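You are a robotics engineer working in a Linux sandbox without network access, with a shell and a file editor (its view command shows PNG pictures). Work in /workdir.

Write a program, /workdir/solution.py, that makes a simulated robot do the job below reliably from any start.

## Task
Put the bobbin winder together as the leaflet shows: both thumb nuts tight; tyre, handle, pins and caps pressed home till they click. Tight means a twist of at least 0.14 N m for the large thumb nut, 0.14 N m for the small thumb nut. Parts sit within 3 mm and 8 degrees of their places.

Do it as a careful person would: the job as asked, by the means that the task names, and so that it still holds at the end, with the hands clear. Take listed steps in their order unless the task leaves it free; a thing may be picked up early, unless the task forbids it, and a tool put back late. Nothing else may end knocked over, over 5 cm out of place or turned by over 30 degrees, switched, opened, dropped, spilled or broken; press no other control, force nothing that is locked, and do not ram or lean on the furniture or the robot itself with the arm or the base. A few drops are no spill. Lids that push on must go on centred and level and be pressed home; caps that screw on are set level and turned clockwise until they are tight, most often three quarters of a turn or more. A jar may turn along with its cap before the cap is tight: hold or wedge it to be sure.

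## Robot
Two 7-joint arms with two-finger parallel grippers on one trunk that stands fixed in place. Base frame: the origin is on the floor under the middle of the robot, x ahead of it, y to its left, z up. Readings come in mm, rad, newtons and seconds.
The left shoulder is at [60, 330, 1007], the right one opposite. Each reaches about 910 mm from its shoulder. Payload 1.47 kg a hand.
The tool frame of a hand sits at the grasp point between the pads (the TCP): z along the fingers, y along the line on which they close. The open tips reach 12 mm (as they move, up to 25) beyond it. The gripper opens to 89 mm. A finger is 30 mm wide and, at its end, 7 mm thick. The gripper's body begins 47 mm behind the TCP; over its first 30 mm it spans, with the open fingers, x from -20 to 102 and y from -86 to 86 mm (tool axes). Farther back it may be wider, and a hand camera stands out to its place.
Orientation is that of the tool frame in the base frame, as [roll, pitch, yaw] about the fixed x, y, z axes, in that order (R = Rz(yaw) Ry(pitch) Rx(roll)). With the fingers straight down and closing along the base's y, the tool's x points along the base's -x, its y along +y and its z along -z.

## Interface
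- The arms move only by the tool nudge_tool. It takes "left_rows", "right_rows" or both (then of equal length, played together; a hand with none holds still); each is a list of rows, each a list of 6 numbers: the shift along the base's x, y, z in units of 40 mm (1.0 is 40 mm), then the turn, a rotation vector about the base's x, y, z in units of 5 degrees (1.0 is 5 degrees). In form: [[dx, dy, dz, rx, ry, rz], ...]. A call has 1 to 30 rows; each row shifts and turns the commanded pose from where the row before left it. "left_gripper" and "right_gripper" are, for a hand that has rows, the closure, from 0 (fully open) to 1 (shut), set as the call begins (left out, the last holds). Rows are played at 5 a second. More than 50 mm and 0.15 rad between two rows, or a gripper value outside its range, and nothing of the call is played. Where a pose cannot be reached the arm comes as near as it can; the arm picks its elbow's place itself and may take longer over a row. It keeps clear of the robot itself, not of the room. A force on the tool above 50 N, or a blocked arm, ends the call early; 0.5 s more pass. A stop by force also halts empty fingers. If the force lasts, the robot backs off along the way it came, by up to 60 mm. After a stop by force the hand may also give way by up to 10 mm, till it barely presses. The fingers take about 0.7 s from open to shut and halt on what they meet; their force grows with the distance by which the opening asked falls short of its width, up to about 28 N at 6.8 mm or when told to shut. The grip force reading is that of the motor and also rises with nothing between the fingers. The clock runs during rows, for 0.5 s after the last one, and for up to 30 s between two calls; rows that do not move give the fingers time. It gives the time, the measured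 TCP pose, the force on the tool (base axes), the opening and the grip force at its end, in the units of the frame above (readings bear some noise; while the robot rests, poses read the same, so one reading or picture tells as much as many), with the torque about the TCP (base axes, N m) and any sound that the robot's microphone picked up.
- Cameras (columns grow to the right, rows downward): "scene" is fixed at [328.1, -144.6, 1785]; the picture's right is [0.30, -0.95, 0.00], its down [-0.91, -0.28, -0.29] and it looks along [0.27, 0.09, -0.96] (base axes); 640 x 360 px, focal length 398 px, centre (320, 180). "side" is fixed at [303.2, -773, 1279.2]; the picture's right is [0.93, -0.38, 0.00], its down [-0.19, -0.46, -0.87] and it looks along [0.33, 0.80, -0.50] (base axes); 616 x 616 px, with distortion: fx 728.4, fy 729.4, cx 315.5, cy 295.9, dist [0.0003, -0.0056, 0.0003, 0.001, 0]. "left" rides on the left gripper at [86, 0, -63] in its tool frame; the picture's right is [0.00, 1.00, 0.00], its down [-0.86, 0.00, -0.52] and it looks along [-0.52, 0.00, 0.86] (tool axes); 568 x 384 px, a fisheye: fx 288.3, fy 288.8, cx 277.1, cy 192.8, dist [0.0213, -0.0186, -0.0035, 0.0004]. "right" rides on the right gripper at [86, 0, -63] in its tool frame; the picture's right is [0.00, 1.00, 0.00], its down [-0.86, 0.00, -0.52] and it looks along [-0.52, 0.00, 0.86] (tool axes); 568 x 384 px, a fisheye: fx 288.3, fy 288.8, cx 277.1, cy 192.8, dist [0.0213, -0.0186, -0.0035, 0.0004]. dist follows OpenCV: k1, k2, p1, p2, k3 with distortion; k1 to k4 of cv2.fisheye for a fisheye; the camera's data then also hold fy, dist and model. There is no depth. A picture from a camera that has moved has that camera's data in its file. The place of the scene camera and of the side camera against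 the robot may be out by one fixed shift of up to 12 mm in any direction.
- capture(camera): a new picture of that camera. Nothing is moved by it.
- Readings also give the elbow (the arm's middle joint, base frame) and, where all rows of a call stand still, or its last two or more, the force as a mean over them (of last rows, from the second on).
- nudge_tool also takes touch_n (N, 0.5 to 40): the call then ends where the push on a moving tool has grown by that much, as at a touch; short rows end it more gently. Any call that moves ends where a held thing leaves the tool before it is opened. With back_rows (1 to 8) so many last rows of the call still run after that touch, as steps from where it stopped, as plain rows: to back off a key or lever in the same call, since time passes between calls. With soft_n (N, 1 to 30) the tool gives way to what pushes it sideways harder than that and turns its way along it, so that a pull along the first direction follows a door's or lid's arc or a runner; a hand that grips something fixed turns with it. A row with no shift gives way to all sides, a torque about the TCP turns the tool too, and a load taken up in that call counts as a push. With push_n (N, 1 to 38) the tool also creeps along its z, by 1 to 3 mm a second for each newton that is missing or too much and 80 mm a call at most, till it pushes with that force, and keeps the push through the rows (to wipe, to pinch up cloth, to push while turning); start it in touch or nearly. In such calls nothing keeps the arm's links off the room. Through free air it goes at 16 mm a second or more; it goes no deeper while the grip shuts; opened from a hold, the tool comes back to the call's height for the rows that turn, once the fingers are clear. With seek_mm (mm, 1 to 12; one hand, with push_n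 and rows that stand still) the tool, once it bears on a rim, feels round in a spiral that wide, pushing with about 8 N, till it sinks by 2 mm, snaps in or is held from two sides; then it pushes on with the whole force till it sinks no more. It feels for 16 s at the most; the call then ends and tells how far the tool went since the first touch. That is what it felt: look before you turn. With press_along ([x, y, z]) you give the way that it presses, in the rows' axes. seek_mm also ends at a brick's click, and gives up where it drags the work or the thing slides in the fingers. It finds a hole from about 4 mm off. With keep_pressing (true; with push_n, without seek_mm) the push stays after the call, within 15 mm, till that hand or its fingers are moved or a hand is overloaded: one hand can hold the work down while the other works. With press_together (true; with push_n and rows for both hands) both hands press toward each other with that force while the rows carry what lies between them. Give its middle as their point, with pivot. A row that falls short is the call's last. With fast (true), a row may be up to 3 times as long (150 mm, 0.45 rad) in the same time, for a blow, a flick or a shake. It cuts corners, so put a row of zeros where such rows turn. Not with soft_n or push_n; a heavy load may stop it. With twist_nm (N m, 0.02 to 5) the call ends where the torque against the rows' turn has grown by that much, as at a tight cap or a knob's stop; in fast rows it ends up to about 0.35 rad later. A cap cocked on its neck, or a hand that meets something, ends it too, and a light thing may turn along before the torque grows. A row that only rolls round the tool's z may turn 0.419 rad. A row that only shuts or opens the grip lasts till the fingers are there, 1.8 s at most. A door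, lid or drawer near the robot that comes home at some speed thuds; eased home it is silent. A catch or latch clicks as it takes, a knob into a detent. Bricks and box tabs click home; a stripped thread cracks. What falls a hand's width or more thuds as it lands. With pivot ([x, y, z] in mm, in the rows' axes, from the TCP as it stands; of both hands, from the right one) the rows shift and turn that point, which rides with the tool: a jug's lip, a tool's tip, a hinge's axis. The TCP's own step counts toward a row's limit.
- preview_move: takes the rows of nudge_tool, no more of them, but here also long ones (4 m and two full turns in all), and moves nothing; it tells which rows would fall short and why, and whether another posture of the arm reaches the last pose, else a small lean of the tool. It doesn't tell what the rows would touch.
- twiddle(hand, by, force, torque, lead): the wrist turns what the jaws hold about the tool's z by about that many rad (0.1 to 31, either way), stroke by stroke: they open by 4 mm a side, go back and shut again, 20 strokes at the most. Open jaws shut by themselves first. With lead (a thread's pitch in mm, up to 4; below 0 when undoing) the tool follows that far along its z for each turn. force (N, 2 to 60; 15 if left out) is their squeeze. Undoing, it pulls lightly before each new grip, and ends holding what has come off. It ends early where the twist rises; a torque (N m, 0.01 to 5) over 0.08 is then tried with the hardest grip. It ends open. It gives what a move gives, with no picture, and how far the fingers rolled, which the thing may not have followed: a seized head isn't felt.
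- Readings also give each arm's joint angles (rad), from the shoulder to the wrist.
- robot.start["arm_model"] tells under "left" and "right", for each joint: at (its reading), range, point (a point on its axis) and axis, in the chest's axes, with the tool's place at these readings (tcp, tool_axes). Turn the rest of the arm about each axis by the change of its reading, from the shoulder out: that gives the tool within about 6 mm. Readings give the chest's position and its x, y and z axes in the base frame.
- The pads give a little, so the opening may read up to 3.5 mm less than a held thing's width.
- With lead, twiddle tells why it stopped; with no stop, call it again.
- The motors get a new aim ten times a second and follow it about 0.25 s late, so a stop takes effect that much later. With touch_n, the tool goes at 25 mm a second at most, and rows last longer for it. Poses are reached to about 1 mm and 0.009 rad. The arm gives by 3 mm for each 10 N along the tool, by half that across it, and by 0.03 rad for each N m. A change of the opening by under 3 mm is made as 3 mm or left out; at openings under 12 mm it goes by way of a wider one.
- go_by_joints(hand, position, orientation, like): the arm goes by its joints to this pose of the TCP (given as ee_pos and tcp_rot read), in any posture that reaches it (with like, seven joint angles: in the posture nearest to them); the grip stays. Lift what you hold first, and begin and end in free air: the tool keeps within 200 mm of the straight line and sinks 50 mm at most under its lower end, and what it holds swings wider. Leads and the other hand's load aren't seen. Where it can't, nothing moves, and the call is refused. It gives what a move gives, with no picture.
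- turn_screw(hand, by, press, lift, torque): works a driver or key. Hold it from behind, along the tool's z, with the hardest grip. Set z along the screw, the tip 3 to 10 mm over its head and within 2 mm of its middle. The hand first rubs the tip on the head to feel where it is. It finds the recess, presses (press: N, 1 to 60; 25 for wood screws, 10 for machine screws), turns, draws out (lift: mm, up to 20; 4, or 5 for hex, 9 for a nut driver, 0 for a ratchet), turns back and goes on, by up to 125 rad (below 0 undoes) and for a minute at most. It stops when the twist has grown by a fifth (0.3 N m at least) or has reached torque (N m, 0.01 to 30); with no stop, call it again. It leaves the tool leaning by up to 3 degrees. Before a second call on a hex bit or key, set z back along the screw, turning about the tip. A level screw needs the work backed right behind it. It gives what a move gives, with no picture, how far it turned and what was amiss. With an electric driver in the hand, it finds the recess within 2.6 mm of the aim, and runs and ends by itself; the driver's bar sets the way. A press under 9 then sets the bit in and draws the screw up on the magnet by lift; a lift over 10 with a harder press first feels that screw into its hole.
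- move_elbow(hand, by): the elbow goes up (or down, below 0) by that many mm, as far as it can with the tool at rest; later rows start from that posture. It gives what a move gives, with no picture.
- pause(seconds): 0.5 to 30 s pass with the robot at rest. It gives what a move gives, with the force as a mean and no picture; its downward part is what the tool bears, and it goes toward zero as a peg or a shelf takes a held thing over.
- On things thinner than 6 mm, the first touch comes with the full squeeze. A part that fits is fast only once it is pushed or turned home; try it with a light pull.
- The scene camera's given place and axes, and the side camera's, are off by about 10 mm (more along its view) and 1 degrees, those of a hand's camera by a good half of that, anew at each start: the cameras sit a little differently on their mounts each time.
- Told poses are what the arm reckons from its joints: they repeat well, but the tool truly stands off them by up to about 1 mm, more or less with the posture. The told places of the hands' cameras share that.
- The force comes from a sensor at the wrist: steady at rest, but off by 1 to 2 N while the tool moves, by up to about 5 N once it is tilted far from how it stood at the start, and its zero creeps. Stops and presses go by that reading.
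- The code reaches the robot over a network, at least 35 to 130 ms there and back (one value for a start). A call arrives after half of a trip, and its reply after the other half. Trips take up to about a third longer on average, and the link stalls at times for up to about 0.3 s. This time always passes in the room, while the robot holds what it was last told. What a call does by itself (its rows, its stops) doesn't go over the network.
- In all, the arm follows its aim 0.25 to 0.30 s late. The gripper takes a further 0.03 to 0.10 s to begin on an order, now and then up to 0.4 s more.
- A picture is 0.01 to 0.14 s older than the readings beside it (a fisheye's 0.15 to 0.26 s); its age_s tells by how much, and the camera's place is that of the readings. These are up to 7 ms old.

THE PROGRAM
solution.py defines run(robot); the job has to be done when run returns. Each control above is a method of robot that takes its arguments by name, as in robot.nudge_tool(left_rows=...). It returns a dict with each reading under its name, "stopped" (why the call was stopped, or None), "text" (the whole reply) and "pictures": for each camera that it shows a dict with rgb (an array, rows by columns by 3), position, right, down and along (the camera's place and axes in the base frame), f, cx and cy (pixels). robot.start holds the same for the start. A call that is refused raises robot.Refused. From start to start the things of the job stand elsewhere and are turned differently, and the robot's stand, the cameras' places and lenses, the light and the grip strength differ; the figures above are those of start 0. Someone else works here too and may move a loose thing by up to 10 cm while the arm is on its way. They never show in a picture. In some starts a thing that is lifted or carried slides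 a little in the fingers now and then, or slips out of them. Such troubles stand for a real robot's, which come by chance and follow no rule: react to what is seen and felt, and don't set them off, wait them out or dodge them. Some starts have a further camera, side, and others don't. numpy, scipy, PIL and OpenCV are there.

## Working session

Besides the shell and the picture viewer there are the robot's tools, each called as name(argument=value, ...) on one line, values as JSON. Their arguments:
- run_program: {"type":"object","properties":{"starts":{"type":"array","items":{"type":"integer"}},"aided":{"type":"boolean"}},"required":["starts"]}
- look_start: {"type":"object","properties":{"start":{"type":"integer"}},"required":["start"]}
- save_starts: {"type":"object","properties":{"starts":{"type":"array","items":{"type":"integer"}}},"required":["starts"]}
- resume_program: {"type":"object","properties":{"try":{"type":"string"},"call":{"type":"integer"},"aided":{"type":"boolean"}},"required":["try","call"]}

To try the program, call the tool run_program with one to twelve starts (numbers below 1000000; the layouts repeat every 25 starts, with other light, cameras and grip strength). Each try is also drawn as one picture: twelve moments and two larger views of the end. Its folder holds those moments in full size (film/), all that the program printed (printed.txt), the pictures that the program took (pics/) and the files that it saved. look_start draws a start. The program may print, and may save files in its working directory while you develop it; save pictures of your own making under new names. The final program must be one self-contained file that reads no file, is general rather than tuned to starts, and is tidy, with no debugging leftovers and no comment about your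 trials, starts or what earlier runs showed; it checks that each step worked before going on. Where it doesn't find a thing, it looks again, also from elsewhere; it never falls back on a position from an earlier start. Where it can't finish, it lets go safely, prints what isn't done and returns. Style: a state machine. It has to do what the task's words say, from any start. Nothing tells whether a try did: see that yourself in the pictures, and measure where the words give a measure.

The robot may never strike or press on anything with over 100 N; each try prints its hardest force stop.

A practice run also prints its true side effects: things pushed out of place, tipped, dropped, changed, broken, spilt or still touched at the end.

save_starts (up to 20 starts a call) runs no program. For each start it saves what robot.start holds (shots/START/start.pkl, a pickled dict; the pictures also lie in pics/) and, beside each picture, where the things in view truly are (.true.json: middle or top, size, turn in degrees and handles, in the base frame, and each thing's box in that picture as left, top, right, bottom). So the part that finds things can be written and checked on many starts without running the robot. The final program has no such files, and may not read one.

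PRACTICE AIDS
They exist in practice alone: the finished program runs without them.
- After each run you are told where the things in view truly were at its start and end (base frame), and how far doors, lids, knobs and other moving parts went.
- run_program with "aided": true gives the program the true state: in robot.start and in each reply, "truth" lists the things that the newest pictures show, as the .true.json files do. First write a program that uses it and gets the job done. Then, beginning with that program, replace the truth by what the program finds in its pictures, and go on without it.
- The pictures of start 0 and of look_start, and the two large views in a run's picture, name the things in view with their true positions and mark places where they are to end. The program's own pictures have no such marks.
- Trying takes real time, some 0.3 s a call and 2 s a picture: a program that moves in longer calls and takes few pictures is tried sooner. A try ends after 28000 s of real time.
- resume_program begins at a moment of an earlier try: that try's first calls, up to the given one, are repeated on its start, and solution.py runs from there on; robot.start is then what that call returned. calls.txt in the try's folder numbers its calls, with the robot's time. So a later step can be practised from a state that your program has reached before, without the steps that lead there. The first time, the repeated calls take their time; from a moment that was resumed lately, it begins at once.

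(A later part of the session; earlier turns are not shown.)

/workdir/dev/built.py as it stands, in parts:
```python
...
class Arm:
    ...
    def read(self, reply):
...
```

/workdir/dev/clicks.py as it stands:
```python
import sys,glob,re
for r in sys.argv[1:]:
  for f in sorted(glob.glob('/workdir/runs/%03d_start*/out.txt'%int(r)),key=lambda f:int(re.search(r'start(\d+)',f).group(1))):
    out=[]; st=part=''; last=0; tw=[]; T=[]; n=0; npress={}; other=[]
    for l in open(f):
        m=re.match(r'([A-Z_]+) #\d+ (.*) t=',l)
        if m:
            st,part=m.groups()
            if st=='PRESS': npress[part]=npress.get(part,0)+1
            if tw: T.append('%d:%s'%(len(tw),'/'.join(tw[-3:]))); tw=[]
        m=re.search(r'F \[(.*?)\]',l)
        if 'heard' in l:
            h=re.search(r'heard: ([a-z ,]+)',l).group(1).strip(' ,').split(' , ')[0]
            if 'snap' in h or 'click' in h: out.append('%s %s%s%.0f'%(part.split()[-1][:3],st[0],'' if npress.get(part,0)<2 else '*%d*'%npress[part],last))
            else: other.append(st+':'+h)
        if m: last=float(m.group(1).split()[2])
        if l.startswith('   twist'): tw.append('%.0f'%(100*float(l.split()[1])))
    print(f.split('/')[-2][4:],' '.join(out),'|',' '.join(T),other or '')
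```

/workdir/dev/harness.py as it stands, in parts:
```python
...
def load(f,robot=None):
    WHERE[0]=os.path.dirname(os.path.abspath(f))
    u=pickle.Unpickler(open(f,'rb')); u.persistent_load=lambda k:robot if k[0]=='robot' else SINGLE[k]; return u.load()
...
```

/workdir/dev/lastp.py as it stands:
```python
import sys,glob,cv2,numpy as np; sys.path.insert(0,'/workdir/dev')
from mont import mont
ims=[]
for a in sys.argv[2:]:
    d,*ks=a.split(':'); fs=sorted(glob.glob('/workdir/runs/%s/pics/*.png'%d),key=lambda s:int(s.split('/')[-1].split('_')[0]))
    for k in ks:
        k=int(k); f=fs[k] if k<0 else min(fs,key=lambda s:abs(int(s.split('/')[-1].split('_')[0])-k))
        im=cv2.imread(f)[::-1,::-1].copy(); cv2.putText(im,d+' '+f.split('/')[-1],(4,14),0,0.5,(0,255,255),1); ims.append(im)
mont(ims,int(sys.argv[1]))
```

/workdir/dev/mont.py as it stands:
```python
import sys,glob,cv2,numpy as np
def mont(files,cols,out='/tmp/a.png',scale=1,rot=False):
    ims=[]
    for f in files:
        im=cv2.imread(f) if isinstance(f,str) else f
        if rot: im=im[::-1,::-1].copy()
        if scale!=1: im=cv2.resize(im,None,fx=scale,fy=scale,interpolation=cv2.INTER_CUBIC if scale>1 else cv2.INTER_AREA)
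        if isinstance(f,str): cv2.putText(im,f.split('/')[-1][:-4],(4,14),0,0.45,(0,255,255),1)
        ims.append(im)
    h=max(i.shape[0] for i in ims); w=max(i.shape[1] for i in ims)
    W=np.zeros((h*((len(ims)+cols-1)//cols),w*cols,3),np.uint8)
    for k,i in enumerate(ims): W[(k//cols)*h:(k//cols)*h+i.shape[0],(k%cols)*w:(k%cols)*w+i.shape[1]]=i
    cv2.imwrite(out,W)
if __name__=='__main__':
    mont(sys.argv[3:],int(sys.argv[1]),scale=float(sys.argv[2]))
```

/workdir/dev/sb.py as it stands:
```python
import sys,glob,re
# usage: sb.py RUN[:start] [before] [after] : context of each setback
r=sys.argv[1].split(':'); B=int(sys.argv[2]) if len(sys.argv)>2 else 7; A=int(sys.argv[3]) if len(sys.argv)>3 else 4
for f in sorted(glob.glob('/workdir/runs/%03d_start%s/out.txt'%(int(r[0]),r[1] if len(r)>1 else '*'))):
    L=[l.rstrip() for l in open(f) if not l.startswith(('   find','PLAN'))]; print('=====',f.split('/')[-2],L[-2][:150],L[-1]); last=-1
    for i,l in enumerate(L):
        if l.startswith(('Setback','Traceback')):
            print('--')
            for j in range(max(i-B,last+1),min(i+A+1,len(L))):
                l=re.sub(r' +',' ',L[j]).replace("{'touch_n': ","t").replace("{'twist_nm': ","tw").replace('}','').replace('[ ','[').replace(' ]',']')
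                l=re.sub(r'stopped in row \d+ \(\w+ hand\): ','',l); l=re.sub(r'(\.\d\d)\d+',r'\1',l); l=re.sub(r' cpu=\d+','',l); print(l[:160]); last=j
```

```bash
cd /workdir && cat src/s40_kin.py; sed -n 1,200p src/s35_base.py | grep -n "def \|\"\"\"" 
```

```text
from s10_geom import *
# ----------------------------------------------------------------------------
# The arm's joints
# ----------------------------------------------------------------------------


def spin(angles, axis):
    """Rotation matrices about the y (1) or z (2) axis, for angles in rad."""
    angles = np.asarray(angles, float)
    i, j = (2, 0) if axis == 1 else (0, 1)
    rot = np.zeros(angles.shape + (3, 3))
    rot[..., axis, axis] = 1
    rot[..., i, i] = rot[..., j, j] = np.cos(angles)
    rot[..., j, i] = np.sin(angles)
    rot[..., i, j] = -np.sin(angles)
    return rot


class Kinematics:
    """Forward and closed-form inverse kinematics of one arm."""

    UPPER = np.array([52.5, 0.0, 293.0])
    FORE = np.array([-77.5, 0.0, 342.5])
    HAND = np.array([-76.0, 0.0, 246.8])
    TOOL = np.diag([-1.0, -1.0, 1.0])
    SPAN = 640.0

    def __init__(self, model, chest):
        self.shoulder = np.array(model['point'][0]) + chest
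        self.sense = np.array([np.sign(model['axis'][0][2]), 1.0] * 4)[:7]
        self.limits = np.array(model['range'])

    def azimuth(self, point):
        return heading(point - self.shoulder)

    def stretch(self, p, rot):
        """How far the wrist has to be from the shoulder at least."""
        z = rot[..., 2]
        back = p - self.HAND[2] * z - self.shoulder
        along = (back * z).sum(-1)
        aside = np.sqrt(np.maximum((back * back).sum(-1) - along ** 2, 0))
        return np.hypot(along, aside + self.HAND[0])

    def forward(self, q):
        """The tool's pose, the elbow and the wrist."""
        a = q * self.sense
        rot = spin(a[0], 2) @ spin(a[1], 1) @ spin(a[2], 2)
        elbow = self.shoulder + rot @ self.UPPER
        rot = rot @ spin(a[3], 1)
        wrist = elbow + rot @ self.FORE
        rot = rot @ spin(a[4], 2) @ spin(a[5], 1)
        return Pose(wrist + rot @ self.HAND, rot @ spin(a[6], 2) @ self.TOOL), elbow, wrist

    def way(self, start, angles, goal, count):
        """The poses that the tool passes from the start while the joints go evenly from these angles to the goal."""
        poses = [self.forward(q)[0] for q in np.linspace(angles, goal, count)]
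        return [pose.shifted(share * (start.p - poses[0].p)) for pose, share in zip(poses, np.linspace(1, 0, count))]

    def postures(self, pose):
        """Joint angles that reach the pose, with their elbows and wrists."""
        a7 = np.tile(np.radians(np.arange(-166.0, 167.0, 2.0)), 2)
        side = np.repeat([1.0, -1.0], len(a7) // 2)
        r6 = pose.rot @ self.TOOL @ spin(-a7, 2)
        reach = pose.p - r6 @ self.HAND - self.shoulder
        far = np.linalg.norm(reach, axis=1)
        upper, fore = norm(self.UPPER), norm(self.FORE)
        bend = np.arccos(np.clip((far ** 2 - upper ** 2 - fore ** 2) / (2 * upper * fore), -1, 1))
        a4 = bend + np.arctan2(self.UPPER[0], self.UPPER[2]) - np.arctan2(self.FORE[0], self.FORE[2])
        r4 = spin(a4, 1)
        local = unit(self.UPPER + r4 @ self.FORE)
        local_y = np.broadcast_to(level(90), local.shape)
        local_frame = np.stack([local, local_y, cross(local, local_y)], -1)
        forearm = np.einsum('nij,ni->nj', local_frame, r4[:, :, 2])
        out = unit(reach)
        left = unit(cross(UP, out))
        high = cross(out, left)
        axis6 = r6[:, :, 1]
        c, s = (axis6 * high).sum(1) * forearm[:, 2], -(axis6 * left).sum(1) * forearm[:, 2]
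        ratio = -(axis6 * out).sum(1) * forearm[:, 0] / (np.hypot(c, s) + 1e-9)
        swivel = np.arctan2(s, c) + side * np.arccos(np.clip(ratio, -1, 1))
        y = left * np.cos(swivel)[:, None] + high * np.sin(swivel)[:, None]
        r3 = np.stack([out, y, cross(out, y)], -1) @ local_frame.transpose(0, 2, 1)
        wrist = (r3 @ r4).transpose(0, 2, 1) @ r6
        a5 = np.arctan2(-wrist[:, 0, 1], wrist[:, 1, 1])
        a6 = np.arctan2(-wrist[:, 2, 0], wrist[:, 2, 2])
        flip = np.where((r3[:, :2, 2] * out[:, :2]).sum(1) < 0, -1.0, 1.0)
        a1 = np.arctan2(flip * r3[:, 1, 2], flip * r3[:, 0, 2])
        a2 = flip * np.arccos(np.clip(r3[:, 2, 2], -1, 1))
        a3 = np.arctan2(flip * r3[:, 2, 1], -flip * r3[:, 2, 0])
        q = np.stack([a1, a2, a3, a4, a5, a6, a7], 1) * self.sense
        good = (far < self.SPAN + 6) & (np.abs(ratio) <= 1)
        good &= ((q > self.limits[:, 0] + 0.15) & (q < self.limits[:, 1] - 0.15)).all(1)
        return q[good], (self.shoulder + r3 @ self.UPPER)[good], (self.shoulder + reach)[good], swivel[good]

    def posture(self, pose, floor):
        """The most comfortable posture (elbow up, wrist above the floor) and its strain, or None."""
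        q, elbow, wrist, swivel = self.postures(pose)
        if not len(q):
            return None, np.inf
        strain = (wrap(np.degrees(swivel)) / 50) ** 2 + (q[:, 2] / 1.8) ** 2 + (q[:, 4] / 1.6) ** 2
        strain += (np.maximum(np.abs(q[:, 6]) - 2.1, 0) / 0.35) ** 2 + (np.maximum(0.8 - q[:, 3], 0) / 0.25) ** 2
        strain += 100 * (np.minimum(elbow[:, 2] - 60, wrist[:, 2]) < floor)
        best = int(strain.argmin())
        return (q[best], strain[best]) if strain[best] < 8 else (None, np.inf)
11:def gold_line():
12:    """Points along the straight stretches of the line, and their tangents, in the frame of the base's top."""
26:def disc_kernel(radius):
30:def goldness(rgb):
35:def ground_grid(x_range, y_range, z, cell):
36:    """Points of a level grid; rows run along x, columns along y."""
41:def trace_line(view, base, reach, eye=None):
42:    """Finds the line near where it is expected: which points were found, their pixel places and normals."""
61:def line_misses(view, base, eye, traced):
66:def base_in_view(view, base, reaches=(9, 4, 2), sure=(1.5, 0.25)):
67:    """The base's pose as this one view sees it, and on how many points of the line that rests."""
70:    def moved(x):
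83:def base_guesses(view, z):
84:    """The likeliest poses of the base's top at this height, by how well the line stands out there."""
106:def levelled(base, spot=(0, 0)):
107:    """The level pose that has this spot of the base in the same place."""
112:def search_base(view, heights):
113:    """The base's pose from one view that shows most of it, or None; it may be half a turn off."""
122:def faced(base, views):
123:    """The base's pose, turned by half a turn if the posts and sockets are seen that way round."""
124:    def evidence(pose):
132:def calibrate(views, base, height=None):
133:    """The camera's seat on its hand and the base's pose, from views in which the line is seen from many sides.
136:    """
137:    def unpack(x):
145:        def misses(y):
155:    def gaps(y):
168:def colour_cast(views, base):
169:    """The hue in which these views show the black of the base."""
```

```bash
cd /workdir && python - <<'E'
import glob,json,numpy as np
d='runs/045_start12/'
fs=sorted(glob.glob(d+'pics/*.json'),key=lambda s:int(s.split('/')[-1].split('_')[0]))
print(open(fs[100]).read()[:600])
for f in fs:
    n=int(f.split('/')[-1].split('_')[0])
    if 960<n<1180:
        j=json.load(open(f)); print(f.split('/')[-1],np.round(j['position']),np.round(j['along'],2))
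E
head -3 runs/045_start12/calls.txt; ls runs/045_start12/film
```

```text
{"position": [721.8, 12.1, 894.8], "right": [-0.3625, -0.7616, -0.5372], "down": [-0.9303, 0.2613, 0.2573], "along": [-0.0556, 0.593, -0.8033], "f": 288.3, "cx": 277.1, "cy": 192.8, "fy": 288.8, "dist": [0.0213, -0.0186, -0.0035, 0.0004], "model": "fisheye", "age_s": 0.222}
966_left.json [785. 184. 904.] [-0.48 -0.2  -0.86]
975_left.json [791. 149. 930.] [-0.52 -0.   -0.86]
1096_left.json [695.  70. 915.] [-0.09  0.59 -0.8 ]
1099_left.json [630. 221. 894.] [ 0.39 -0.62 -0.69]
1102_left.json [429. 350. 862.] [ 0.49 -0.54 -0.69]
1105_left.json [456. 190. 862.] [ 0.3   0.67 -0.68]
1112_left.json [533. 280. 922.] [ 0.26 -0.28 -0.92]
1123_left.json [733. 303. 794.] [ 0.25 -0.94 -0.24]
1140_left.json [707. -33. 893.] [ 0.26  0.19 -0.95]
1145_left.json [746. 112. 877.] [ 0.12 -0.73 -0.67]
1149_left.json [ 682.  131. 1138.] [-0. -0. -1.]
1152_left.json [567. 150. 961.] [-0.    0.01 -1.  ]
1155_left.json [688. 151. 961.] [-0.  0. -1.]
1158_left.json [808. 150. 961.] [-0.01  0.   -1.  ]
1161_left.json [808. 290. 960.] [-0.  0. -1.]
1164_left.json [688. 290. 961.] [-0. -0. -1.]
1167_left.json [568. 291. 961.] [-0.  0. -1.]
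1170_left.json [569. 430. 961.] [-0.  0. -1.]
1174_left.json [688. 431. 961.] [ 0.  0. -1.]
1177_left.json [808. 431. 960.] [-0. -0. -1.]
1 3.7 s go_by_joints
2 5.0 s nudge_tool
3 8.5 s go_by_joints
00_0s.png
01_52s.png
02_121s.png
03_221s.png
04_339s.png
05_556s.png
06_850s.png
07_1049s.png
08_1289s.png
09_1586s.png
10_2161s.png
11_2521s.png
```

```bash
cd /workdir && python dev/lastp.py 2 045_start12:1112:1123:1140:1149; awk '$1>=1045 && $1<=1085' runs/045_start12/calls.txt | tr '\n' ';'
```

```text
1045 1502.9 s nudge_tool;1046 1506.4 s go_by_joints;1047 1507.5 s nudge_tool;1048 1508.6 s pause;1049 1508.7 s capture;1050 1511.6 s nudge_tool;1051 1513.4 s nudge_tool;1052 1514.4 s nudge_tool;1053 1516.2 s nudge_tool;1054 1518.3 s go_by_joints;1055 1520.0 s go_by_joints;1056 1521.5 s go_by_joints;1057 1523.0 s go_by_joints;1058 1523.9 s nudge_tool;1059 1525.0 s pause;1060 1525.0 s capture;1061 1527.0 s nudge_tool;1062 1529.2 s go_by_joints;1063 1531.1 s go_by_joints;1064 1531.9 s nudge_tool;1065 1533.3 s nudge_tool;1066 1534.3 s nudge_tool;1067 1535.7 s nudge_tool;1068 1538.1 s go_by_joints;1069 1539.5 s nudge_tool;1070 1541.8 s go_by_joints;1071 1543.4 s nudge_tool;1072 1545.6 s go_by_joints;1073 1547.6 s go_by_joints;1074 1549.6 s go_by_joints;1075 1550.4 s nudge_tool;1076 1551.5 s pause;1077 1551.5 s capture;1078 1552.5 s nudge_tool;1079 1553.8 s go_by_joints;1080 1555.2 s go_by_joints;1081 1556.3 s pause;1082 1556.3 s capture;1083 1559.6 s go_by_joints;1084 1561.2 s go_by_joints;1085 1562.2 s pause;
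```

View /tmp/a.png

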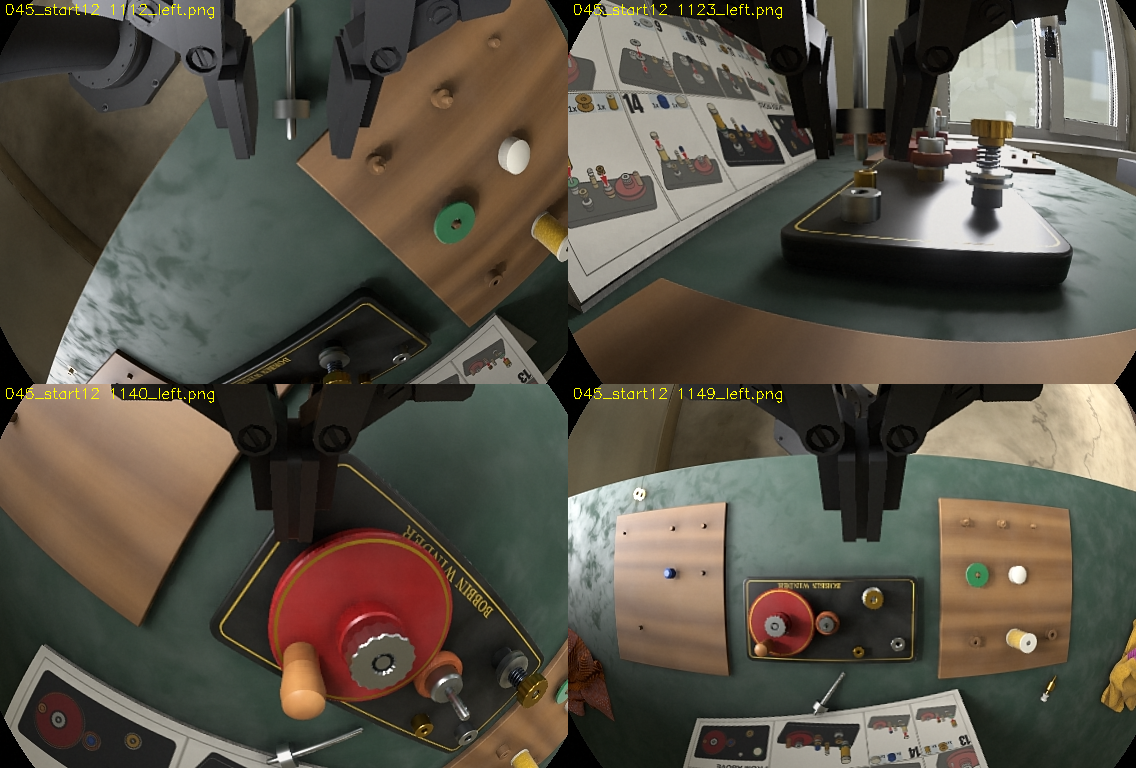

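```bash
cd /workdir && sed -n 8,122p src/s35_base.py; grep -h "^   base" runs/0{29,38,46}_*/out.txt | awk '{print int($2/10)*10}' | sort -n | uniq -c | tr '\n' ';'
```

```text
LINE_HALF = np.array([53.8, 113.73])


def gold_line():
    """Points along the straight stretches of the line, and their tangents, in the frame of the base's top."""
    points, tangents = [], []
    for axis, count in ((0, 22), (1, 46)):
        along = np.eye(3)[axis]
        for side in (1, -1):
            spots = np.linspace(-1, 1, count)[:, None] * (LINE_HALF[axis] - 9) * along
            points.append(spots + side * LINE_HALF[1 - axis] * np.eye(3)[1 - axis])
            tangents.append(np.tile(along, (count, 1)))
    return np.concatenate(points), np.concatenate(tangents)


LINE_POINTS, LINE_TANGENTS = gold_line()


def disc_kernel(radius):
    return cv2.getStructuringElement(cv2.MORPH_ELLIPSE, (2 * int(radius) + 1,) * 2)


def goldness(rgb):
    tone = np.log(rgb.astype(np.float32) + 25)
    return tone[..., 0] + tone[..., 1] - 1.5 * tone[..., 2]


def ground_grid(x_range, y_range, z, cell):
    """Points of a level grid; rows run along x, columns along y."""
    x, y = np.arange(*x_range, cell), np.arange(*y_range, cell)
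    return np.stack(np.broadcast_arrays(x[:, None], y[None, :], float(z)), -1)


def trace_line(view, base, reach, eye=None):
    """Finds the line near where it is expected: which points were found, their pixel places and normals."""
    points = base.out(LINE_POINTS)
    uv = view.project(points, eye)
    along = unit(view.project(points + LINE_TANGENTS @ base.rot.T, eye) - uv)
    normals = np.c_[-along[:, 1], along[:, 0]]
    steps = np.arange(-reach - 4, reach + 4.1, 0.5)
    lines = uv[:, None] + normals[:, None] * steps[:, None]
    gold = goldness(view.rgb)
    value = sum(sample(gold, lines + shift * along[:, None]) for shift in (-2, 0, 2)) / 3
    value = ndimage.gaussian_filter1d(value, 1.5, axis=1)
    ridge = value[:, 8:-8] - np.maximum(value[:, :-16], value[:, 16:])
    rows, peak = np.arange(len(uv)), ridge.argmax(1) + 8
    before, here, after = (value[rows, peak + k] for k in (-1, 0, 1))
    fine = np.clip(0.5 * (before - after) / np.minimum(before - 2 * here + after, -1e-9), -1, 1)
    found = uv + normals * (steps[peak] + 0.5 * fine)[:, None]
    good = (ridge.max(1) > 0.13) & (sample(view.usable(), found[None])[0] == 255)
    return good, found[good], normals[good]


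def line_misses(view, base, eye, traced):
    good, found, normals = traced
    return ((view.project(base.out(LINE_POINTS[good]), eye) - found) * normals).sum(1)


def base_in_view(view, base, reaches=(9, 4, 2), sure=(1.5, 0.25)):
    """The base's pose as this one view sees it, and on how many points of the line that rests."""
    shift, pivot = np.zeros(6), view.eye.p

    def moved(x):
        return base.turned(turn(x[3:]), pivot).shifted(x[:3])

    misses = np.zeros(0)
    for reach in reaches:
        traced = trace_line(view, moved(shift), reach)
        softness = 0.1 * reach
        shift = least_squares(lambda x: np.r_[line_misses(view, moved(x), view.eye, traced) / softness,
                                              x / np.repeat(sure, 3)], shift, loss='cauchy', max_nfev=12).x
        misses = line_misses(view, moved(shift), view.eye, traced)
    return moved(shift), int((np.abs(misses) < 0.4).sum())


def base_guesses(view, z):
    """The likeliest poses of the base's top at this height, by how well the line stands out there."""
    cell, middle = 3.0, 45
    x, y, _ = view.eye.p
    grid = ground_grid((x - 380, x + 380), (y - 450, y + 450), z, cell)
    uv = view.project(grid)
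    gold = cv2.GaussianBlur(goldness(view.rgb), (0, 0), 0.7)
    ridge = cv2.morphologyEx(gold, cv2.MORPH_TOPHAT, np.ones((7, 7), np.uint8))
    ridge = cv2.dilate(ridge * (cv2.erode(view.usable(), disc_kernel(4)) > 0), np.ones((3, 3), np.uint8))
    votes = cv2.GaussianBlur(np.clip(sample(ridge, uv) - 0.1, 0, 0.12), (0, 0), 1.0)
    guesses = []
    for yaw in range(-90, 90, 2):
        masks = np.zeros((2, 2 * middle + 1, 2 * middle + 1), np.float32)
        for mask, size, thickness in ((masks[0], 1.0, 1), (masks[1], 0.85, -1)):
            outline = (rectangle(size * LINE_HALF) @ turn([0, 0, yaw]).T)[:, 1::-1] / cell + middle
            cv2.drawContours(mask, [np.round(outline).astype(np.int32)], 0, 1.0, thickness)
            mask /= mask.sum()
        score = cv2.filter2D(votes, -1, masks[0] - masks[1], borderType=cv2.BORDER_CONSTANT)
        spot = np.unravel_index(score.argmax(), score.shape)
        guesses.append((score[spot], Pose(grid[spot], turn([0, 0, yaw]))))
    return [pose for _, pose in sorted(guesses, key=lambda guess: -guess[0])[:4]]


def levelled(base, spot=(0, 0)):
    """The level pose that has this spot of the base in the same place."""
    rot, spot = turn([0, 0, heading(base.rot[:, 0])]), np.r_[spot, 0]
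    return Pose(base.out(spot) - rot @ spot, rot)


def search_base(view, heights):
    """The base's pose from one view that shows most of it, or None; it may be half a turn off."""
    for z in heights:
        fits = [base_in_view(view, guess, (8, 5, 3, 2), (8.0, 0.6)) for guess in base_guesses(view, z)]
        base, count = max(fits, key=lambda fit: fit[1])
        if count > 0.5 * len(LINE_POINTS):
            return levelled(base)
    return None


def faced(base, views):
      2 20;     26 30;     42 40;    177 50;    257 60;    263 70;    191 80;    142 90;    123 100;     18 110;      2 120;
```

```bash
cd /workdir && python dev/log.py 46:12 160 190 2; python dev/log.py 46:20 1005 1075 2; python dev/sb.py 46:21 8 3
```

```text
 #165 tcp [-218.7 -209.7 16.9] F [-0.2 0.1 0.2] w 28.0 t6
 #166 tcp [-219.1 -209.6 10.3] F [0.1 -0.1 0.2] w 28.0 t4
 #167 tcp [-219.1 -209.6 10.4] F [-0.1 0. 0.2] w 19.9
FIT #168 spacer t=230
 base 107 [736.7 89.98 755.59] 0.03
 held [-0.95 0.08 0.1] 0.1 m 0.55 slid [0.34 -0.41 2.2] 0.1 m 0.57
 #175 foot [-0.2 0.2 21.8] F [-0.6 1.1 0.1] w 19.9 t4
 #176 foot [-0.2 0.2 5.8] F [-0.2 0.7 -0.1] w 19.9 t6
 #177 foot [-0.4 0.9 1.7] F [0.1 0.1 0.7] w 19.9 t4 the force on the tool passed its limit at 50 N (the readings are from after the stop)
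 #178 tcp [-4.5 3. 26.3] F [-0.1 0.3 0.1] w 28.0
 #179 tcp [-4.2 2.8 72.3] F [0.2 -0.1 -0.5] w 28.0
VERIFY #179 spacer t=244
 #180 tcp [-4.5 2.9 79.2] F [-0.6 0. -0.7] w 28.0
 #181 tcp [-4.1 2.7 80.2] F [-0.3 -0.3 -0.3] w 0.0
 #184 tcp [-58.2 -11.1 59.4] F [-0.3 0.1 -0.1] w 0.0
 #187 tcp [-58.6 -10.7 71.9] F [-0.3 0.3 -0.1] w 0.0
 #190 tcp [-14. 18. 79.6] F [-0.5 -0.1 -0.2] w 0.0
 base 76 [736.74 90.42 755.59] 0.03
 on post [(-0.0, 0, 0.52, 0.51), (-0.0, 0, 0.52, 0.51)]
Fitted: spacer
PLAN #1007 spool pin t=1520
PICK #1007 spool pin t=1520
 carry 6.5 grip 1.1 [l l61 to-0 y-0 top o30 c3.5] [l l35 to-26 y0 low o30 c1.9]
 hover [0.22 -0.5 0.01] 0.58 61
 #1014 tcp [-128.7 -7. 17.2] F [0.5 -0.8 0.9] w 30.1 t6
 #1015 tcp [-128.7 -7. 11.] F [0.5 -0.7 0.9] w 30.1 t4
 #1016 tcp [-128.7 -7.1 11.1] F [0.6 -0.7 1.1] w 21.1
FIT #1017 spool pin t=1534
 base 63 [736.97 -10.06 756.6] -0.08
 held [0.21 0.2 -0.03] 0.4 m 0.65 slid [0.2 0.21 -0.03] 0.4 m 0.65
 #1027 foot [30.6 91.1 9.6] F [3.4 -2. 1.3] w 21.1 t4
 #1030 foot [31.1 91.3 9.5] F [1.5 -2.5 2.] w 21.1 t4
 #1033 foot [30.6 93.5 11.2] F [0.7 -1.1 1.6] w 21.1 t4 TOUCH
 #1035 foot [31.3 93.3 11.3] F [-0.6 -0.9 7.6] w 21.1
 #1039 foot [29.9 92.9 11.4] F [0.6 -1. 1.3] w 21.1 t4 TOUCH
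 #1041 foot [30.1 92.8 11.3] F [-0.8 -0.8 7.4] w 21.1
 #1042 foot [30.1 92.8 11.3] F [2.3 -1.4 7.3] w 21.1
 #1043 foot [30.1 92.8 11.4] F [0.1 -0.7 9.8] w 21.1
 #1047 foot [29.6 91.2 10.5] F [3.2 -1.6 3.1] w 21.1 t4
 #1050 foot [30.4 90.5 9.7] F [2.5 -1. 2.1] w 21.1 t4
 #1053 foot [31.2 90.5 8.9] F [3.1 -0.9 2.4] w 21.1 t4
 #1054 foot [31.2 90.5 8.] F [0.6 -0.1 5.2] w 21.1 t6
 #1055 foot [31.3 90.8 5.6] F [2.1 -0.9 -0.1] w 21.1 t4 TOUCH
 #1058 foot [31.3 90.8 5.4] F [0.5 -0.7 6.8] w 21.1
 #1059 foot [31.3 90.5 4.8] F [-1.1 -0.5 11.2] w 21.1
 #1060 foot [31.3 90.5 4.5] F [0. -1.3 13.3] w 21.1
 #1061 foot [31.1 90.6 3.5] F [0.6 -1.1 16.] w 21.1
 #1062 foot [31.1 90.6 3.4] F [0.9 -1.2 19.7] w 21.1
 #1063 foot [31.2 91.3 -0.2] F [2.8 -1.4 1.3] w 21.1 heard: snap the force on the tool passed its limit at 50 N (the readings are from after the stop)
 #1064 tcp [17.4 104.3 29.1] F [0.7 -0.9 0.9] w 30.4
 #1065 tcp [17.3 104.5 73.5] F [0.5 -1. 0.9] w 30.4
VERIFY #1065 spool pin t=1594
 #1066 tcp [17.4 104.2 136.7] F [0.8 -0.9 0.9] w 30.4
 #1067 tcp [17.4 104. 136.8] F [0.8 -1. 0.9] w 0.0
 base 56 [736.86 -10.21 756.6] -0.05
 on post [(0.4, 1, 0.42, 0.76), (1.1, 2, 0.42, 0.77)]
 tip [0.1 -2.05 0.23] 0.49
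Fitted: spool pin
INSPECT #1073 thread guide t=1607
===== 046_start21 The bobbin winder is put together. END t=2023 cpu=102
--
INSPECT #906 spool pin t=1367
 seen spool pin [707.1 239.3 751.8] moved [-0.2 -0.1 0.9] tilt 90 hd 46 m 0.68 c 0.81 spool_pin:58
PICK #913 spool pin t=1376
 carry 8.2 grip 6.4 [l l15 to-35 y-15 low o30 c1.7] [l l9 to-6 y-0 top o30 c0.1]
 hover [-0.34 -0.6 -0.05] 0.54 50
 #919 tcp [-51.3 138. 27.8] F [0.6 -0.2 -0.2] w 30.1 t6
 #920 tcp [-50.6 137.9 22.4] F [0.1 -0.4 -0.1] w 30.1 t4
 #921 tcp [-48.6 139.3 28.7] F [-0.2 1.3 6.9] w 0.0
Setback in PICK: the fingers did not get hold of the spool pin
RECOVER #921 spool pin t=1390
INSPECT #924 spool pin t=1397
 #925 tcp [-336.9 390.2 265.6] F [0.4 -0.1 -0.3] w 0.0
```

```bash
cd /workdir && cat > dev/pl.py <<'E'
import glob,json,numpy as np,sys
d='/workdir/runs/%s/'%sys.argv[1]; a,b=map(int,sys.argv[2:4])
fs=sorted(glob.glob(d+'pics/*.json'),key=lambda s:int(s.split('/')[-1].split('_')[0]))
for f in fs:
    n=int(f.split('/')[-1].split('_')[0])
    if a<n<b:
        j=json.load(open(f))
        if j['along'][2]>-0.999: print(f.split('/')[-1][:-5],np.round(j['position']).astype(int).tolist(),np.round(j['along'],2).tolist(),end='; ')
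E
python dev/pl.py 045_start18 1000 1400; echo; echo; python dev/pl.py 045_start21 1280 1500
```

```text
1104_left [748, 117, 915] [-0.44, -0.4, -0.8]; 1107_left [602, 40, 895] [0.69, 0.23, -0.69]; 1111_left [425, 250, 863] [0.57, 0.45, -0.69]; 1114_left [477, 404, 861] [0.18, -0.71, -0.69]; 1121_left [534, 300, 923] [-0.13, -0.44, -0.89]; 1215_right [793, -229, 890] [0.43, 0.59, -0.69]; 1218_right [832, -79, 912] [0.18, -0.57, -0.8]; 1222_right [656, 51, 885] [0.01, -0.59, -0.81]; 1226_right [614, -129, 862] [0.28, 0.67, -0.68]; 1232_right [648, 74, 886] [0.33, -0.46, -0.82]; 1242_right [609, -85, 887] [0.39, 0.45, -0.8]; 1246_right [630, 69, 863] [0.17, -0.71, -0.69]; 

1293_left [762, 99, 932] [-0.13, 0.58, -0.8]; 1298_left [682, 254, 910] [0.43, -0.59, -0.68]; 1305_right [662, -82, 874] [-0.1, -0.59, -0.8]; 1311_right [599, -230, 855] [0.39, 0.61, -0.69]; 1317_right [720, -147, 915] [-0.11, -0.03, -0.99]; 1326_right [780, 114, 946] [-0.09, -0.05, -0.99]; 1347_left [668, 168, 906] [0.35, -0.64, -0.68]; 1351_left [723, 14, 927] [-0.05, 0.59, -0.8]; 1354_left [808, 63, 977] [-0.25, 0.1, -0.96]; 1370_left [775, 161, 926] [-0.41, -0.43, -0.8]; 1376_left [636, 75, 907] [0.67, 0.27, -0.69]; 1380_left [809, 62, 977] [-0.26, 0.11, -0.96]; 1396_left [723, 13, 927] [-0.05, 0.59, -0.8]; 1400_left [668, 168, 906] [0.35, -0.64, -0.69]; 1405_left [809, 61, 977] [-0.26, 0.11, -0.96]; 1421_left [775, 161, 927] [-0.41, -0.43, -0.81]; 1427_left [635, 74, 907] [0.68, 0.28, -0.68]; 1432_left [589, 305, 856] [0.52, 0.51, -0.69]; 1439_left [687, 439, 874] [-0.22, -0.55, -0.8]; 1444_left [748, 368, 898] [-0.35, -0.05, -0.93]; 1452_left [833, 156, 954] [-0.34, 0.14, -0.93]; 1473_left [795, 257, 952] [-0.35, -0.48, -0.81]; 1476_left [667, 152, 932] [0.63, 0.36, -0.68]; 1480_left [841, 163, 999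] [-0.26, 0.07, -0.96]; 1495_left [796, 258, 952] [-0.35, -0.48, -0.8]; 1498_left [667, 152, 932] [0.63, 0.37, -0.68]; 
```

```bash
cd /workdir && python dev/lastp.py 3 045_start18:1121:1130:1218 045_start21:1347:1396:1427; python -c "
import cv2; im=cv2.imread('/tmp/a.png'); cv2.imwrite('/tmp/a.png',cv2.resize(im,None,fx=.85,fy=.85,interpolation=cv2.INTER_AREA))"; awk '$1>=1052 && $1<=1072' runs/045_start18/calls.txt | tr '\n' ';'
```

```text
1052 1492.9 s nudge_tool;1053 1494.1 s nudge_tool;1054 1497.1 s go_by_joints;1055 1499.6 s go_by_joints;1056 1500.5 s nudge_tool;1057 1501.6 s pause;1058 1501.7 s capture;1059 1504.0 s nudge_tool;1060 1506.0 s nudge_tool;1061 1507.0 s nudge_tool;1062 1508.8 s nudge_tool;1063 1510.6 s go_by_joints;1064 1512.2 s go_by_joints;1065 1513.2 s nudge_tool;1066 1514.8 s nudge_tool;1067 1516.8 s go_by_joints;1068 1518.5 s go_by_joints;1069 1519.5 s pause;1070 1519.6 s capture;1071 1521.0 s nudge_tool;1072 1523.4 s go_by_joints;
```

View /tmp/a.png

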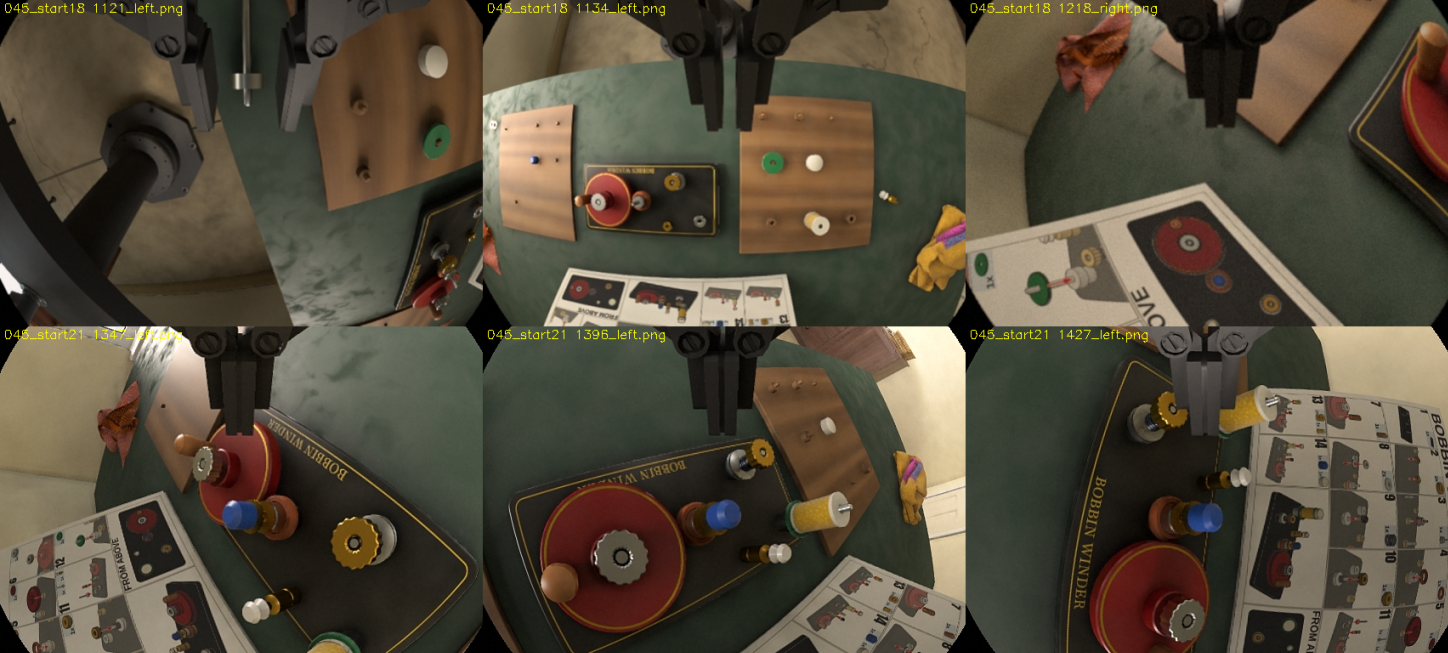

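```bash
cd /workdir && python dev/clicks.py 46; python dev/clicks.py 29; grep -n "FIT.*bobbin cap" runs/046_start21/out.txt; awk '/^PICK.*bobbin cap/,/^Fitted: bobbin cap/' runs/046_start21/out.txt | cut -c1-130; awk '/^PICK.*bobbin cap/,/^Fitted: bobbin cap/' runs/038_start50/out.txt | cut -c1-130
```

```text
start12 tyr P28 han F10 pin F12 gui F22 cap F12 cap F18 | 4:18/20/22 4:17/19/28 
start18 tyr F21 han P18 pin F13 gui F21 cap P*2*22 cap F21 | 4:20/20/21 3:-11/25/27 
start20 tyr P24 han F15 pin F20 | 3:-10/21/20 3:-14/21/22 
start21 tyr F14 han F10 pin F10 gui F13 cap P*3*17 cap P20 | 3:-16/24/25 3:-12/22/19 
start22 tyr F20 han F13 pin F12 gui F18 | 4:18/20/21 14:20/19/26 
start25 tyr P22 han F10 pin F19 gui F13 cap F22 cap F12 | 3:-15/23/23 3:-2/24/27 
start26 tyr F20 han F14 pin F17 gui F18 cap F10 cap F17 | 5:17/19/21 3:-17/23/25 
start27 tyr F18 han F18 pin F12 gui F24 cap F14 cap F21 | 3:-13/20/22 4:20/19/23 
start28 tyr F21 han F13 pin P19 gui F10 cap P24 cap P20 | 9:17/22/24 5:14/25/21 ['PICK:thud stopped in row']
start29 tyr F20 han F6 pin F11 gui P17 cap F20 cap F12 | 6:17/18/23 8:17/16/26 
start30 tyr P23 han F19 pin F17 gui F18 cap F18 cap F21 | 5:17/19/23 3:-15/23/24 
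start31 tyr F17 han F14 pin F14 gui F18 cap F14 cap F18 | 3:-9/23/22 5:17/21/20 
start32 tyr P23 han F15 pin F19 gui P26 cap P24 cap F20 | 7:17/20/23 5:21/17/24 
start33 tyr P28 han F6 pin F13 gui F18 cap F14 cap P18 | 3:-4/18/22 3:-9/21/24 
start34 tyr F19 han P17 pin F15 gui F10 cap F10 cap F14 | 3:-10/23/22 6:18/21/22 
start35 tyr F21 han F6 pin F14 gui F16 cap F12 cap P23 | 3:-1/23/24 3:1/24/29 
start36 tyr P22 han F15 pin F14 gui F17 cap F17 cap F21 | 6:18/18/32 4:16/20/21 
548:FIT #1218 bobbin cap t=1792 cpu=90
PICK #1208 bobbin cap t=1778 cpu=90
  carry 3.4 grip 1.9 [r l25 to7 y0 top o24 c0.9] [r l25 to-2 y0 top o24 c0.6]
   hover [0.32 0.23 0.03] 0.59 29
    #1215 tcp [ -71.9 -252.8   27.6] F [-0.7 -1.2 -0.6] w 23.9 {'touch_n': 6} 
    #1216 tcp [ -72.2 -252.5   22.4] F [-0.9 -1.5 -0.8] w 23.9 {'touch_n': 4} 
    #1217 tcp [ -72.1 -252.4   22.5] F [-0.8 -1.3 -0.7] w 15.7  
FIT #1218 bobbin cap t=1792 cpu=90
   base 84 [737.37  89.94 755.81] -0.11
   held [ 0.08 -0.36  0.01] 0.2 m 0.53 slid [ 0.1  -0.35  0.06] 0.2 m 0.53
    #1226 foot [ 0.1  0.7 48.8] F [-1.1 -1.6 -1. ] w 15.7 {'touch_n': 4} 
    #1227 foot [ 0.4  1.1 45.7] F [-1.  -1.9  0. ] w 15.7 {'touch_n': 4} stopped in row 8 (right hand): TOUCH
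    #1229 foot [ 0.2  0.7 45.6] F [-1.4 -1.4  5.1] w 15.7  
    #1230 foot [ 0.1  0.6 45.5] F [ 0.4 -0.8  7.7] w 15.7  
    #1231 foot [ 0.3  0.6 45.4] F [-1.3 -1.2 11.1] w 15.7  
    #1232 foot [ 0.2  0.6 45.3] F [-0.5 -1.2 14.5] w 15.7  
    #1233 foot [-0.   0.7 45.3] F [ 0.5 -0.5 17.8] w 15.7  
    #1234 foot [ 0.3  1.2 44.6] F [-0.9 -1.8 20.9] w 15.7  
    #1235 foot [ 0.1  0.8 43.9] F [-0.8 -1.3 22.8] w 15.7  
    #1236 foot [-0.2  0.5 43.2] F [ 1.1 -0.6 23.4] w 15.7  
VERIFY #1239 bobbin cap t=1820 cpu=91
   base 64 [737.26  89.69 755.81] 0.06
   on post [(2.2, 0, 0.67, 0.71), (2.2, 0, 0.67, 0.71)]
PRESS #1250 bobbin cap t=1834 cpu=92
  press [l l15 to-3 y0 top o0 c0.2]
   base 83 [737.24  90.01 755.81] 0.08
    #1255 tcp [ 9.1 -2.3 93. ] F [ 0.2 -0.4 -0.2] w 0.0 {'touch_n': 6} 
    #1256 tcp [ 9.2 -2.5 87.7] F [ 0.5 -0.2  0.8] w 0.0 {'touch_n': 4} stopped in row 11 (left hand): TOUCH
    #1258 tcp [ 9.2 -2.3 87.6] F [ 0.3 -0.8  6. ] w 0.0  
    #1259 tcp [ 8.9 -2.4 87.4] F [ 1.  -0.6  9.7] w 0.0  
    #1260 tcp [ 8.7 -2.6 87.3] F [ 0.8  0.1 13.4] w 0.0  
    #1261 tcp [ 9.  -3.1 87.3] F [ 0.6  0.4 17.1] w 0.0  
    #1262 tcp [ 9.5 -2.7 86.8] F [ 1.7 -0.7 20.2] w 0.0  
    #1263 tcp [ 8.9 -3.1 86.4] F [ 3.7 -0.9 22.9] w 0.0  
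    #1264 tcp [ 9.8 -3.1 86.3] F [ 2.7 -0.5 23. ] w 0.0  
    #1265 tcp [10.  -3.  86.2] F [ 1.8 -0.6 23.6] w 0.0  
    #1266 tcp [ 9.3 -2.7 85.8] F [ 2.8  0.  26.9] w 0.0  
    #1267 tcp [ 9.3 -2.9 85.8] F [ 3.2 -0.4 26.5] w 0.0  
    #1268 tcp [ 9.6 -3.  85.8] F [ 1.7 -0.1 27.2] w 0.0  
    #1269 tcp [ 9.4 -2.5 85.8] F [ 3.2 -0.7 30.9] w 0.0  
    #1270 tcp [ 9.6 -2.8 85.8] F [ 1.3  0.2 31.1] w 0.0  
    #1271 tcp [ 9.8 -2.8 86.1] F [ 0.  -0.6  1.7] w 0.0  stopped in row 2 (left hand): the arm was blocked
VERIFY #1272 bobbin cap t=1862 cpu=92
   base 61 [737.09  89.97 755.81] 0.11
   on post [(1.3, 0, 0.66, 0.72), (1.3, 0, 0.66, 0.72)]
PRESS #1281 bobbin cap t=1871 cpu=93
  press [l l15 to-3 y0 top o0 c0.2]
   base 83 [737.4   89.85 755.81] 0.1
    #1286 tcp [ 8.9 -2.9 92. ] F [ 0.2 -0.3 -0.1] w 0.0 {'touch_n': 6} 
    #1287 tcp [ 9.  -3.  86.5] F [ 0.5 -0.3  3.3] w 0.0 {'touch_n': 4} 
    #1288 tcp [ 9.  -2.9 86.4] F [ 0.5 -0.8  6.9] w 0.0  
    #1289 tcp [ 9.  -2.9 86.4] F [ 0.7 -0.2 10.7] w 0.0  
    #1290 tcp [ 8.5 -3.  86.3] F [ 2.  -0.6 14. ] w 0.0  
    #1291 tcp [ 8.9 -3.4 86.1] F [ 1.3 -0.2 18.5] w 0.0  
    #1292 tcp [ 9.  -3.  86.1] F [ 1.3 -0.3 21.9] w 0.0  
    #1293 tcp [ 9.  -2.9 86. ] F [ 2.5 -0.9 24.8] w 0.0  
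    #1294 tcp [ 8.8 -3.  85.9] F [ 1.5 -0.8 29.3] w 0.0  
    #1295 tcp [ 9.6 -3.3 86.5] F [-0.2 -0.3  2.7] w 0.0  stopped in row 2 (left hand): the arm was blocked
VERIFY #1296 bobbin cap t=1892 cpu=94
   base 63 [737.4   89.74 755.81] 0.12
   on post [(1.3, 0, 0.61, 0.72), (1.3, 0, 0.61, 0.72)]
PRESS #1305 bobbin cap t=1901 cpu=95
  press [l l15 to-3 y0 top o0 c0.2]
   base 82 [737.22  89.96 755.81] 0.09
    #1310 tcp [ 7.7 -3.7 92.1] F [ 0.2 -0.2  0.3] w 0.0 {'touch_n': 6} 
    #1311 tcp [ 9.8 -2.7 85.8] F [ 0.4 -0.1  3.4] w 0.0 {'touch_n': 4} 
    #1312 tcp [ 9.3 -2.4 85.6] F [ 0.9 -0.6  7.2] w 0.0  
    #1313 tcp [ 9.  -2.4 85.7] F [ 1.3 -0.5  9.4] w 0.0  
    #1314 tcp [ 9.1 -2.7 85.5] F [ 1.4 -0.1 13.2] w 0.0  
    #1315 tcp [ 8.9 -3.1 85.3] F [ 0.9  0.1 17. ] w 0.0  
    #1316 tcp [ 8.5 -3.  85.3] F [ 2.3 -0.2 20.2] w 0.0  heard: snap 
    #1317 tcp [ 9.4 -2.9 86.5] F [-0.4  0.2  4.9] w 0.0  
VERIFY #1318 bobbin cap t=1920 cpu=96
   base 63 [737.34  89.92 755.81] 0.11
   on post [(1.3, 0, 0.66, 0.72), (1.3, 0, 0.66, 0.72)]
Fitted: bobbin cap
PICK #1353 bobbin cap t=1971 cpu=142
  carry 3.0 grip 1.7 [r l25 to7 y-0 top o24 c0.5] [r l25 to-2 y0 top o24 c0.8]
   hover [ 0.4   0.38 -0.02] 0.58 29
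    #1360 tcp [ -68.9 -250.8   29.2] F [-0.4 -0.1  0.1] w 24.0 {'touch_n': 6} 
    #1361 tcp [ -68.  -251.7   23.7] F [-0.6 -0.2  0.4] w 24.0 {'touch_n': 4} 
    #1362 tcp [ -67.9 -251.6   22.7] F [-0.5 -0.3  0.3] w 15.6  
FIT #1363 bobbin cap t=1986 cpu=142
   base 81 [736.66  90.75 756.35] 0.25
   held [-0.05 -0.02 -0.08] 0.3 m 0.44 slid [-0.65 -0.59 -2.83] 1.7 m 0.51
    #1371 foot [-0.2  1.1 48.9] F [-0.2 -0.3  0.2] w 15.6 {'touch_n': 4} 
    #1372 foot [ 0.2  1.1 45.7] F [-0.2 -0.3  0.9] w 15.6 {'touch_n': 4} stopped in row 8 (right hand): TOUCH
    #1374 foot [ 0.5  1.1 45.6] F [-1.2 -0.9  6.5] w 15.6  
    #1375 foot [ 0.3  0.9 45.5] F [0.2 0.4 9.2] w 15.6  
    #1376 foot [ 0.6  0.9 45.4] F [-1.5 -0.7 13. ] w 15.6  
    #1377 foot [ 0.3  0.9 45.4] F [ 0.5 -0.1 15.1] w 15.6  
    #1378 foot [ 0.2  0.8 45.4] F [ 0.2  0.1 18.3] w 15.6  
    #1379 foot [ 0.2  1.  45.2] F [-0.3 -0.1 21.8] w 15.6  
    #1380 foot [ 0.1  0.8 44.4] F [ 0.   0.3 23.4] w 15.6  
    #1381 foot [ 0.1  0.8 44.1] F [-0.7 -0.2 24.9] w 15.6  
    #1382 foot [-0.1  0.8 44.4] F [-0.6 -0.6  5.1] w 15.6  
VERIFY #1385 bobbin cap t=2012 cpu=143
   base 56 [736.81  91.07 756.35] 0.38
   on post [(2.8, 0, 0.56, 0.65), (3.0, 3, 0.57, 0.65)]
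PRESS #1397 bobbin cap t=2027 cpu=144
  press [l l15 to-3 y0 top o0 c0.2]
   base 81 [736.47  90.56 756.35] 0.31
    #1402 tcp [ 8.  -2.7 94.2] F [0.3 0.3 0.9] w 0.0 {'touch_n': 6} 
    #1403 tcp [ 8.9 -2.8 87.8] F [-0.1  0.5  1.4] w 0.0 {'touch_n': 4} stopped in row 12 (left hand): TOUCH
    #1405 tcp [ 8.4 -2.7 87.6] F [0.2 0.2 6.9] w 0.0  
    #1406 tcp [ 8.4 -2.5 87.5] F [ 0.2  0.1 10.1] w 0.0  
    #1407 tcp [ 8.6 -2.9 87.3] F [-0.4  0.7 14.3] w 0.0  
    #1408 tcp [ 8.6 -3.3 87.1] F [-0.1  0.8 18.4] w 0.0  
    #1409 tcp [ 8.2 -3.2 87. ] F [ 0.8 -0.1 21.8] w 0.0  
    #1410 tcp [ 8.7 -3.2 86.6] F [ 1.4 -0.5 25. ] w 0.0  
    #1411 tcp [ 8.9 -3.1 85.8] F [ 1.2  0.2 27.8] w 0.0  
    #1412 tcp [ 9.  -3.3 85.8] F [ 0.8  0.3 31.8] w 0.0  
    #1413 tcp [ 9.3 -3.  86.1] F [0.1 0.4 3. ] w 0.0  stopped in row 2 (left hand): the arm was blocked
VERIFY #1414 bobbin cap t=2050 cpu=144
   base 67 [736.97  90.91 756.35] 0.35
   on post [(0.9, 0, 0.49, 0.69), (0.8, 3, 0.5, 0.69)]
PRESS #1421 bobbin cap t=2058 cpu=145
  press [l l15 to-3 y0 top o0 c0.2]
   base 82 [736.56  90.68 756.35] 0.31
    #1426 tcp [ 9.  -2.6 91.2] F [0.3 0.3 0.8] w 0.0 {'touch_n': 6} 
    #1427 tcp [ 9.6 -3.  86.1] F [0.5 0.8 3.9] w 0.0 {'touch_n': 4} 
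    #1428 tcp [ 9.1 -2.8 85.7] F [1.2 0.4 7.5] w 0.0  
    #1429 tcp [ 8.7 -2.9 85.6] F [1.7 0.3 9.9] w 0.0  
    #1430 tcp [ 8.7 -2.8 85.4] F [ 1.9  0.3 14. ] w 0.0  
    #1431 tcp [ 9.  -2.9 85.2] F [ 1.8  0.5 17.6] w 0.0  
    #1432 tcp [ 8.9 -3.2 85.1] F [ 1.5  0.2 21.7] w 0.0  
    #1433 tcp [ 9.  -3.2 85.1] F [ 0.6  0.4 25.9] w 0.0  heard: snap 
    #1434 tcp [ 9.5 -3.1 86.4] F [-0.4  1.2  4.8] w 0.0  
VERIFY #1435 bobbin cap t=2078 cpu=146
   base 53 [736.8   90.83 756.35] 0.36
   on post [(1.6, 0, 0.59, 0.65), (1.7, 0, 0.59, 0.65)]
Fitted: bobbin cap
```

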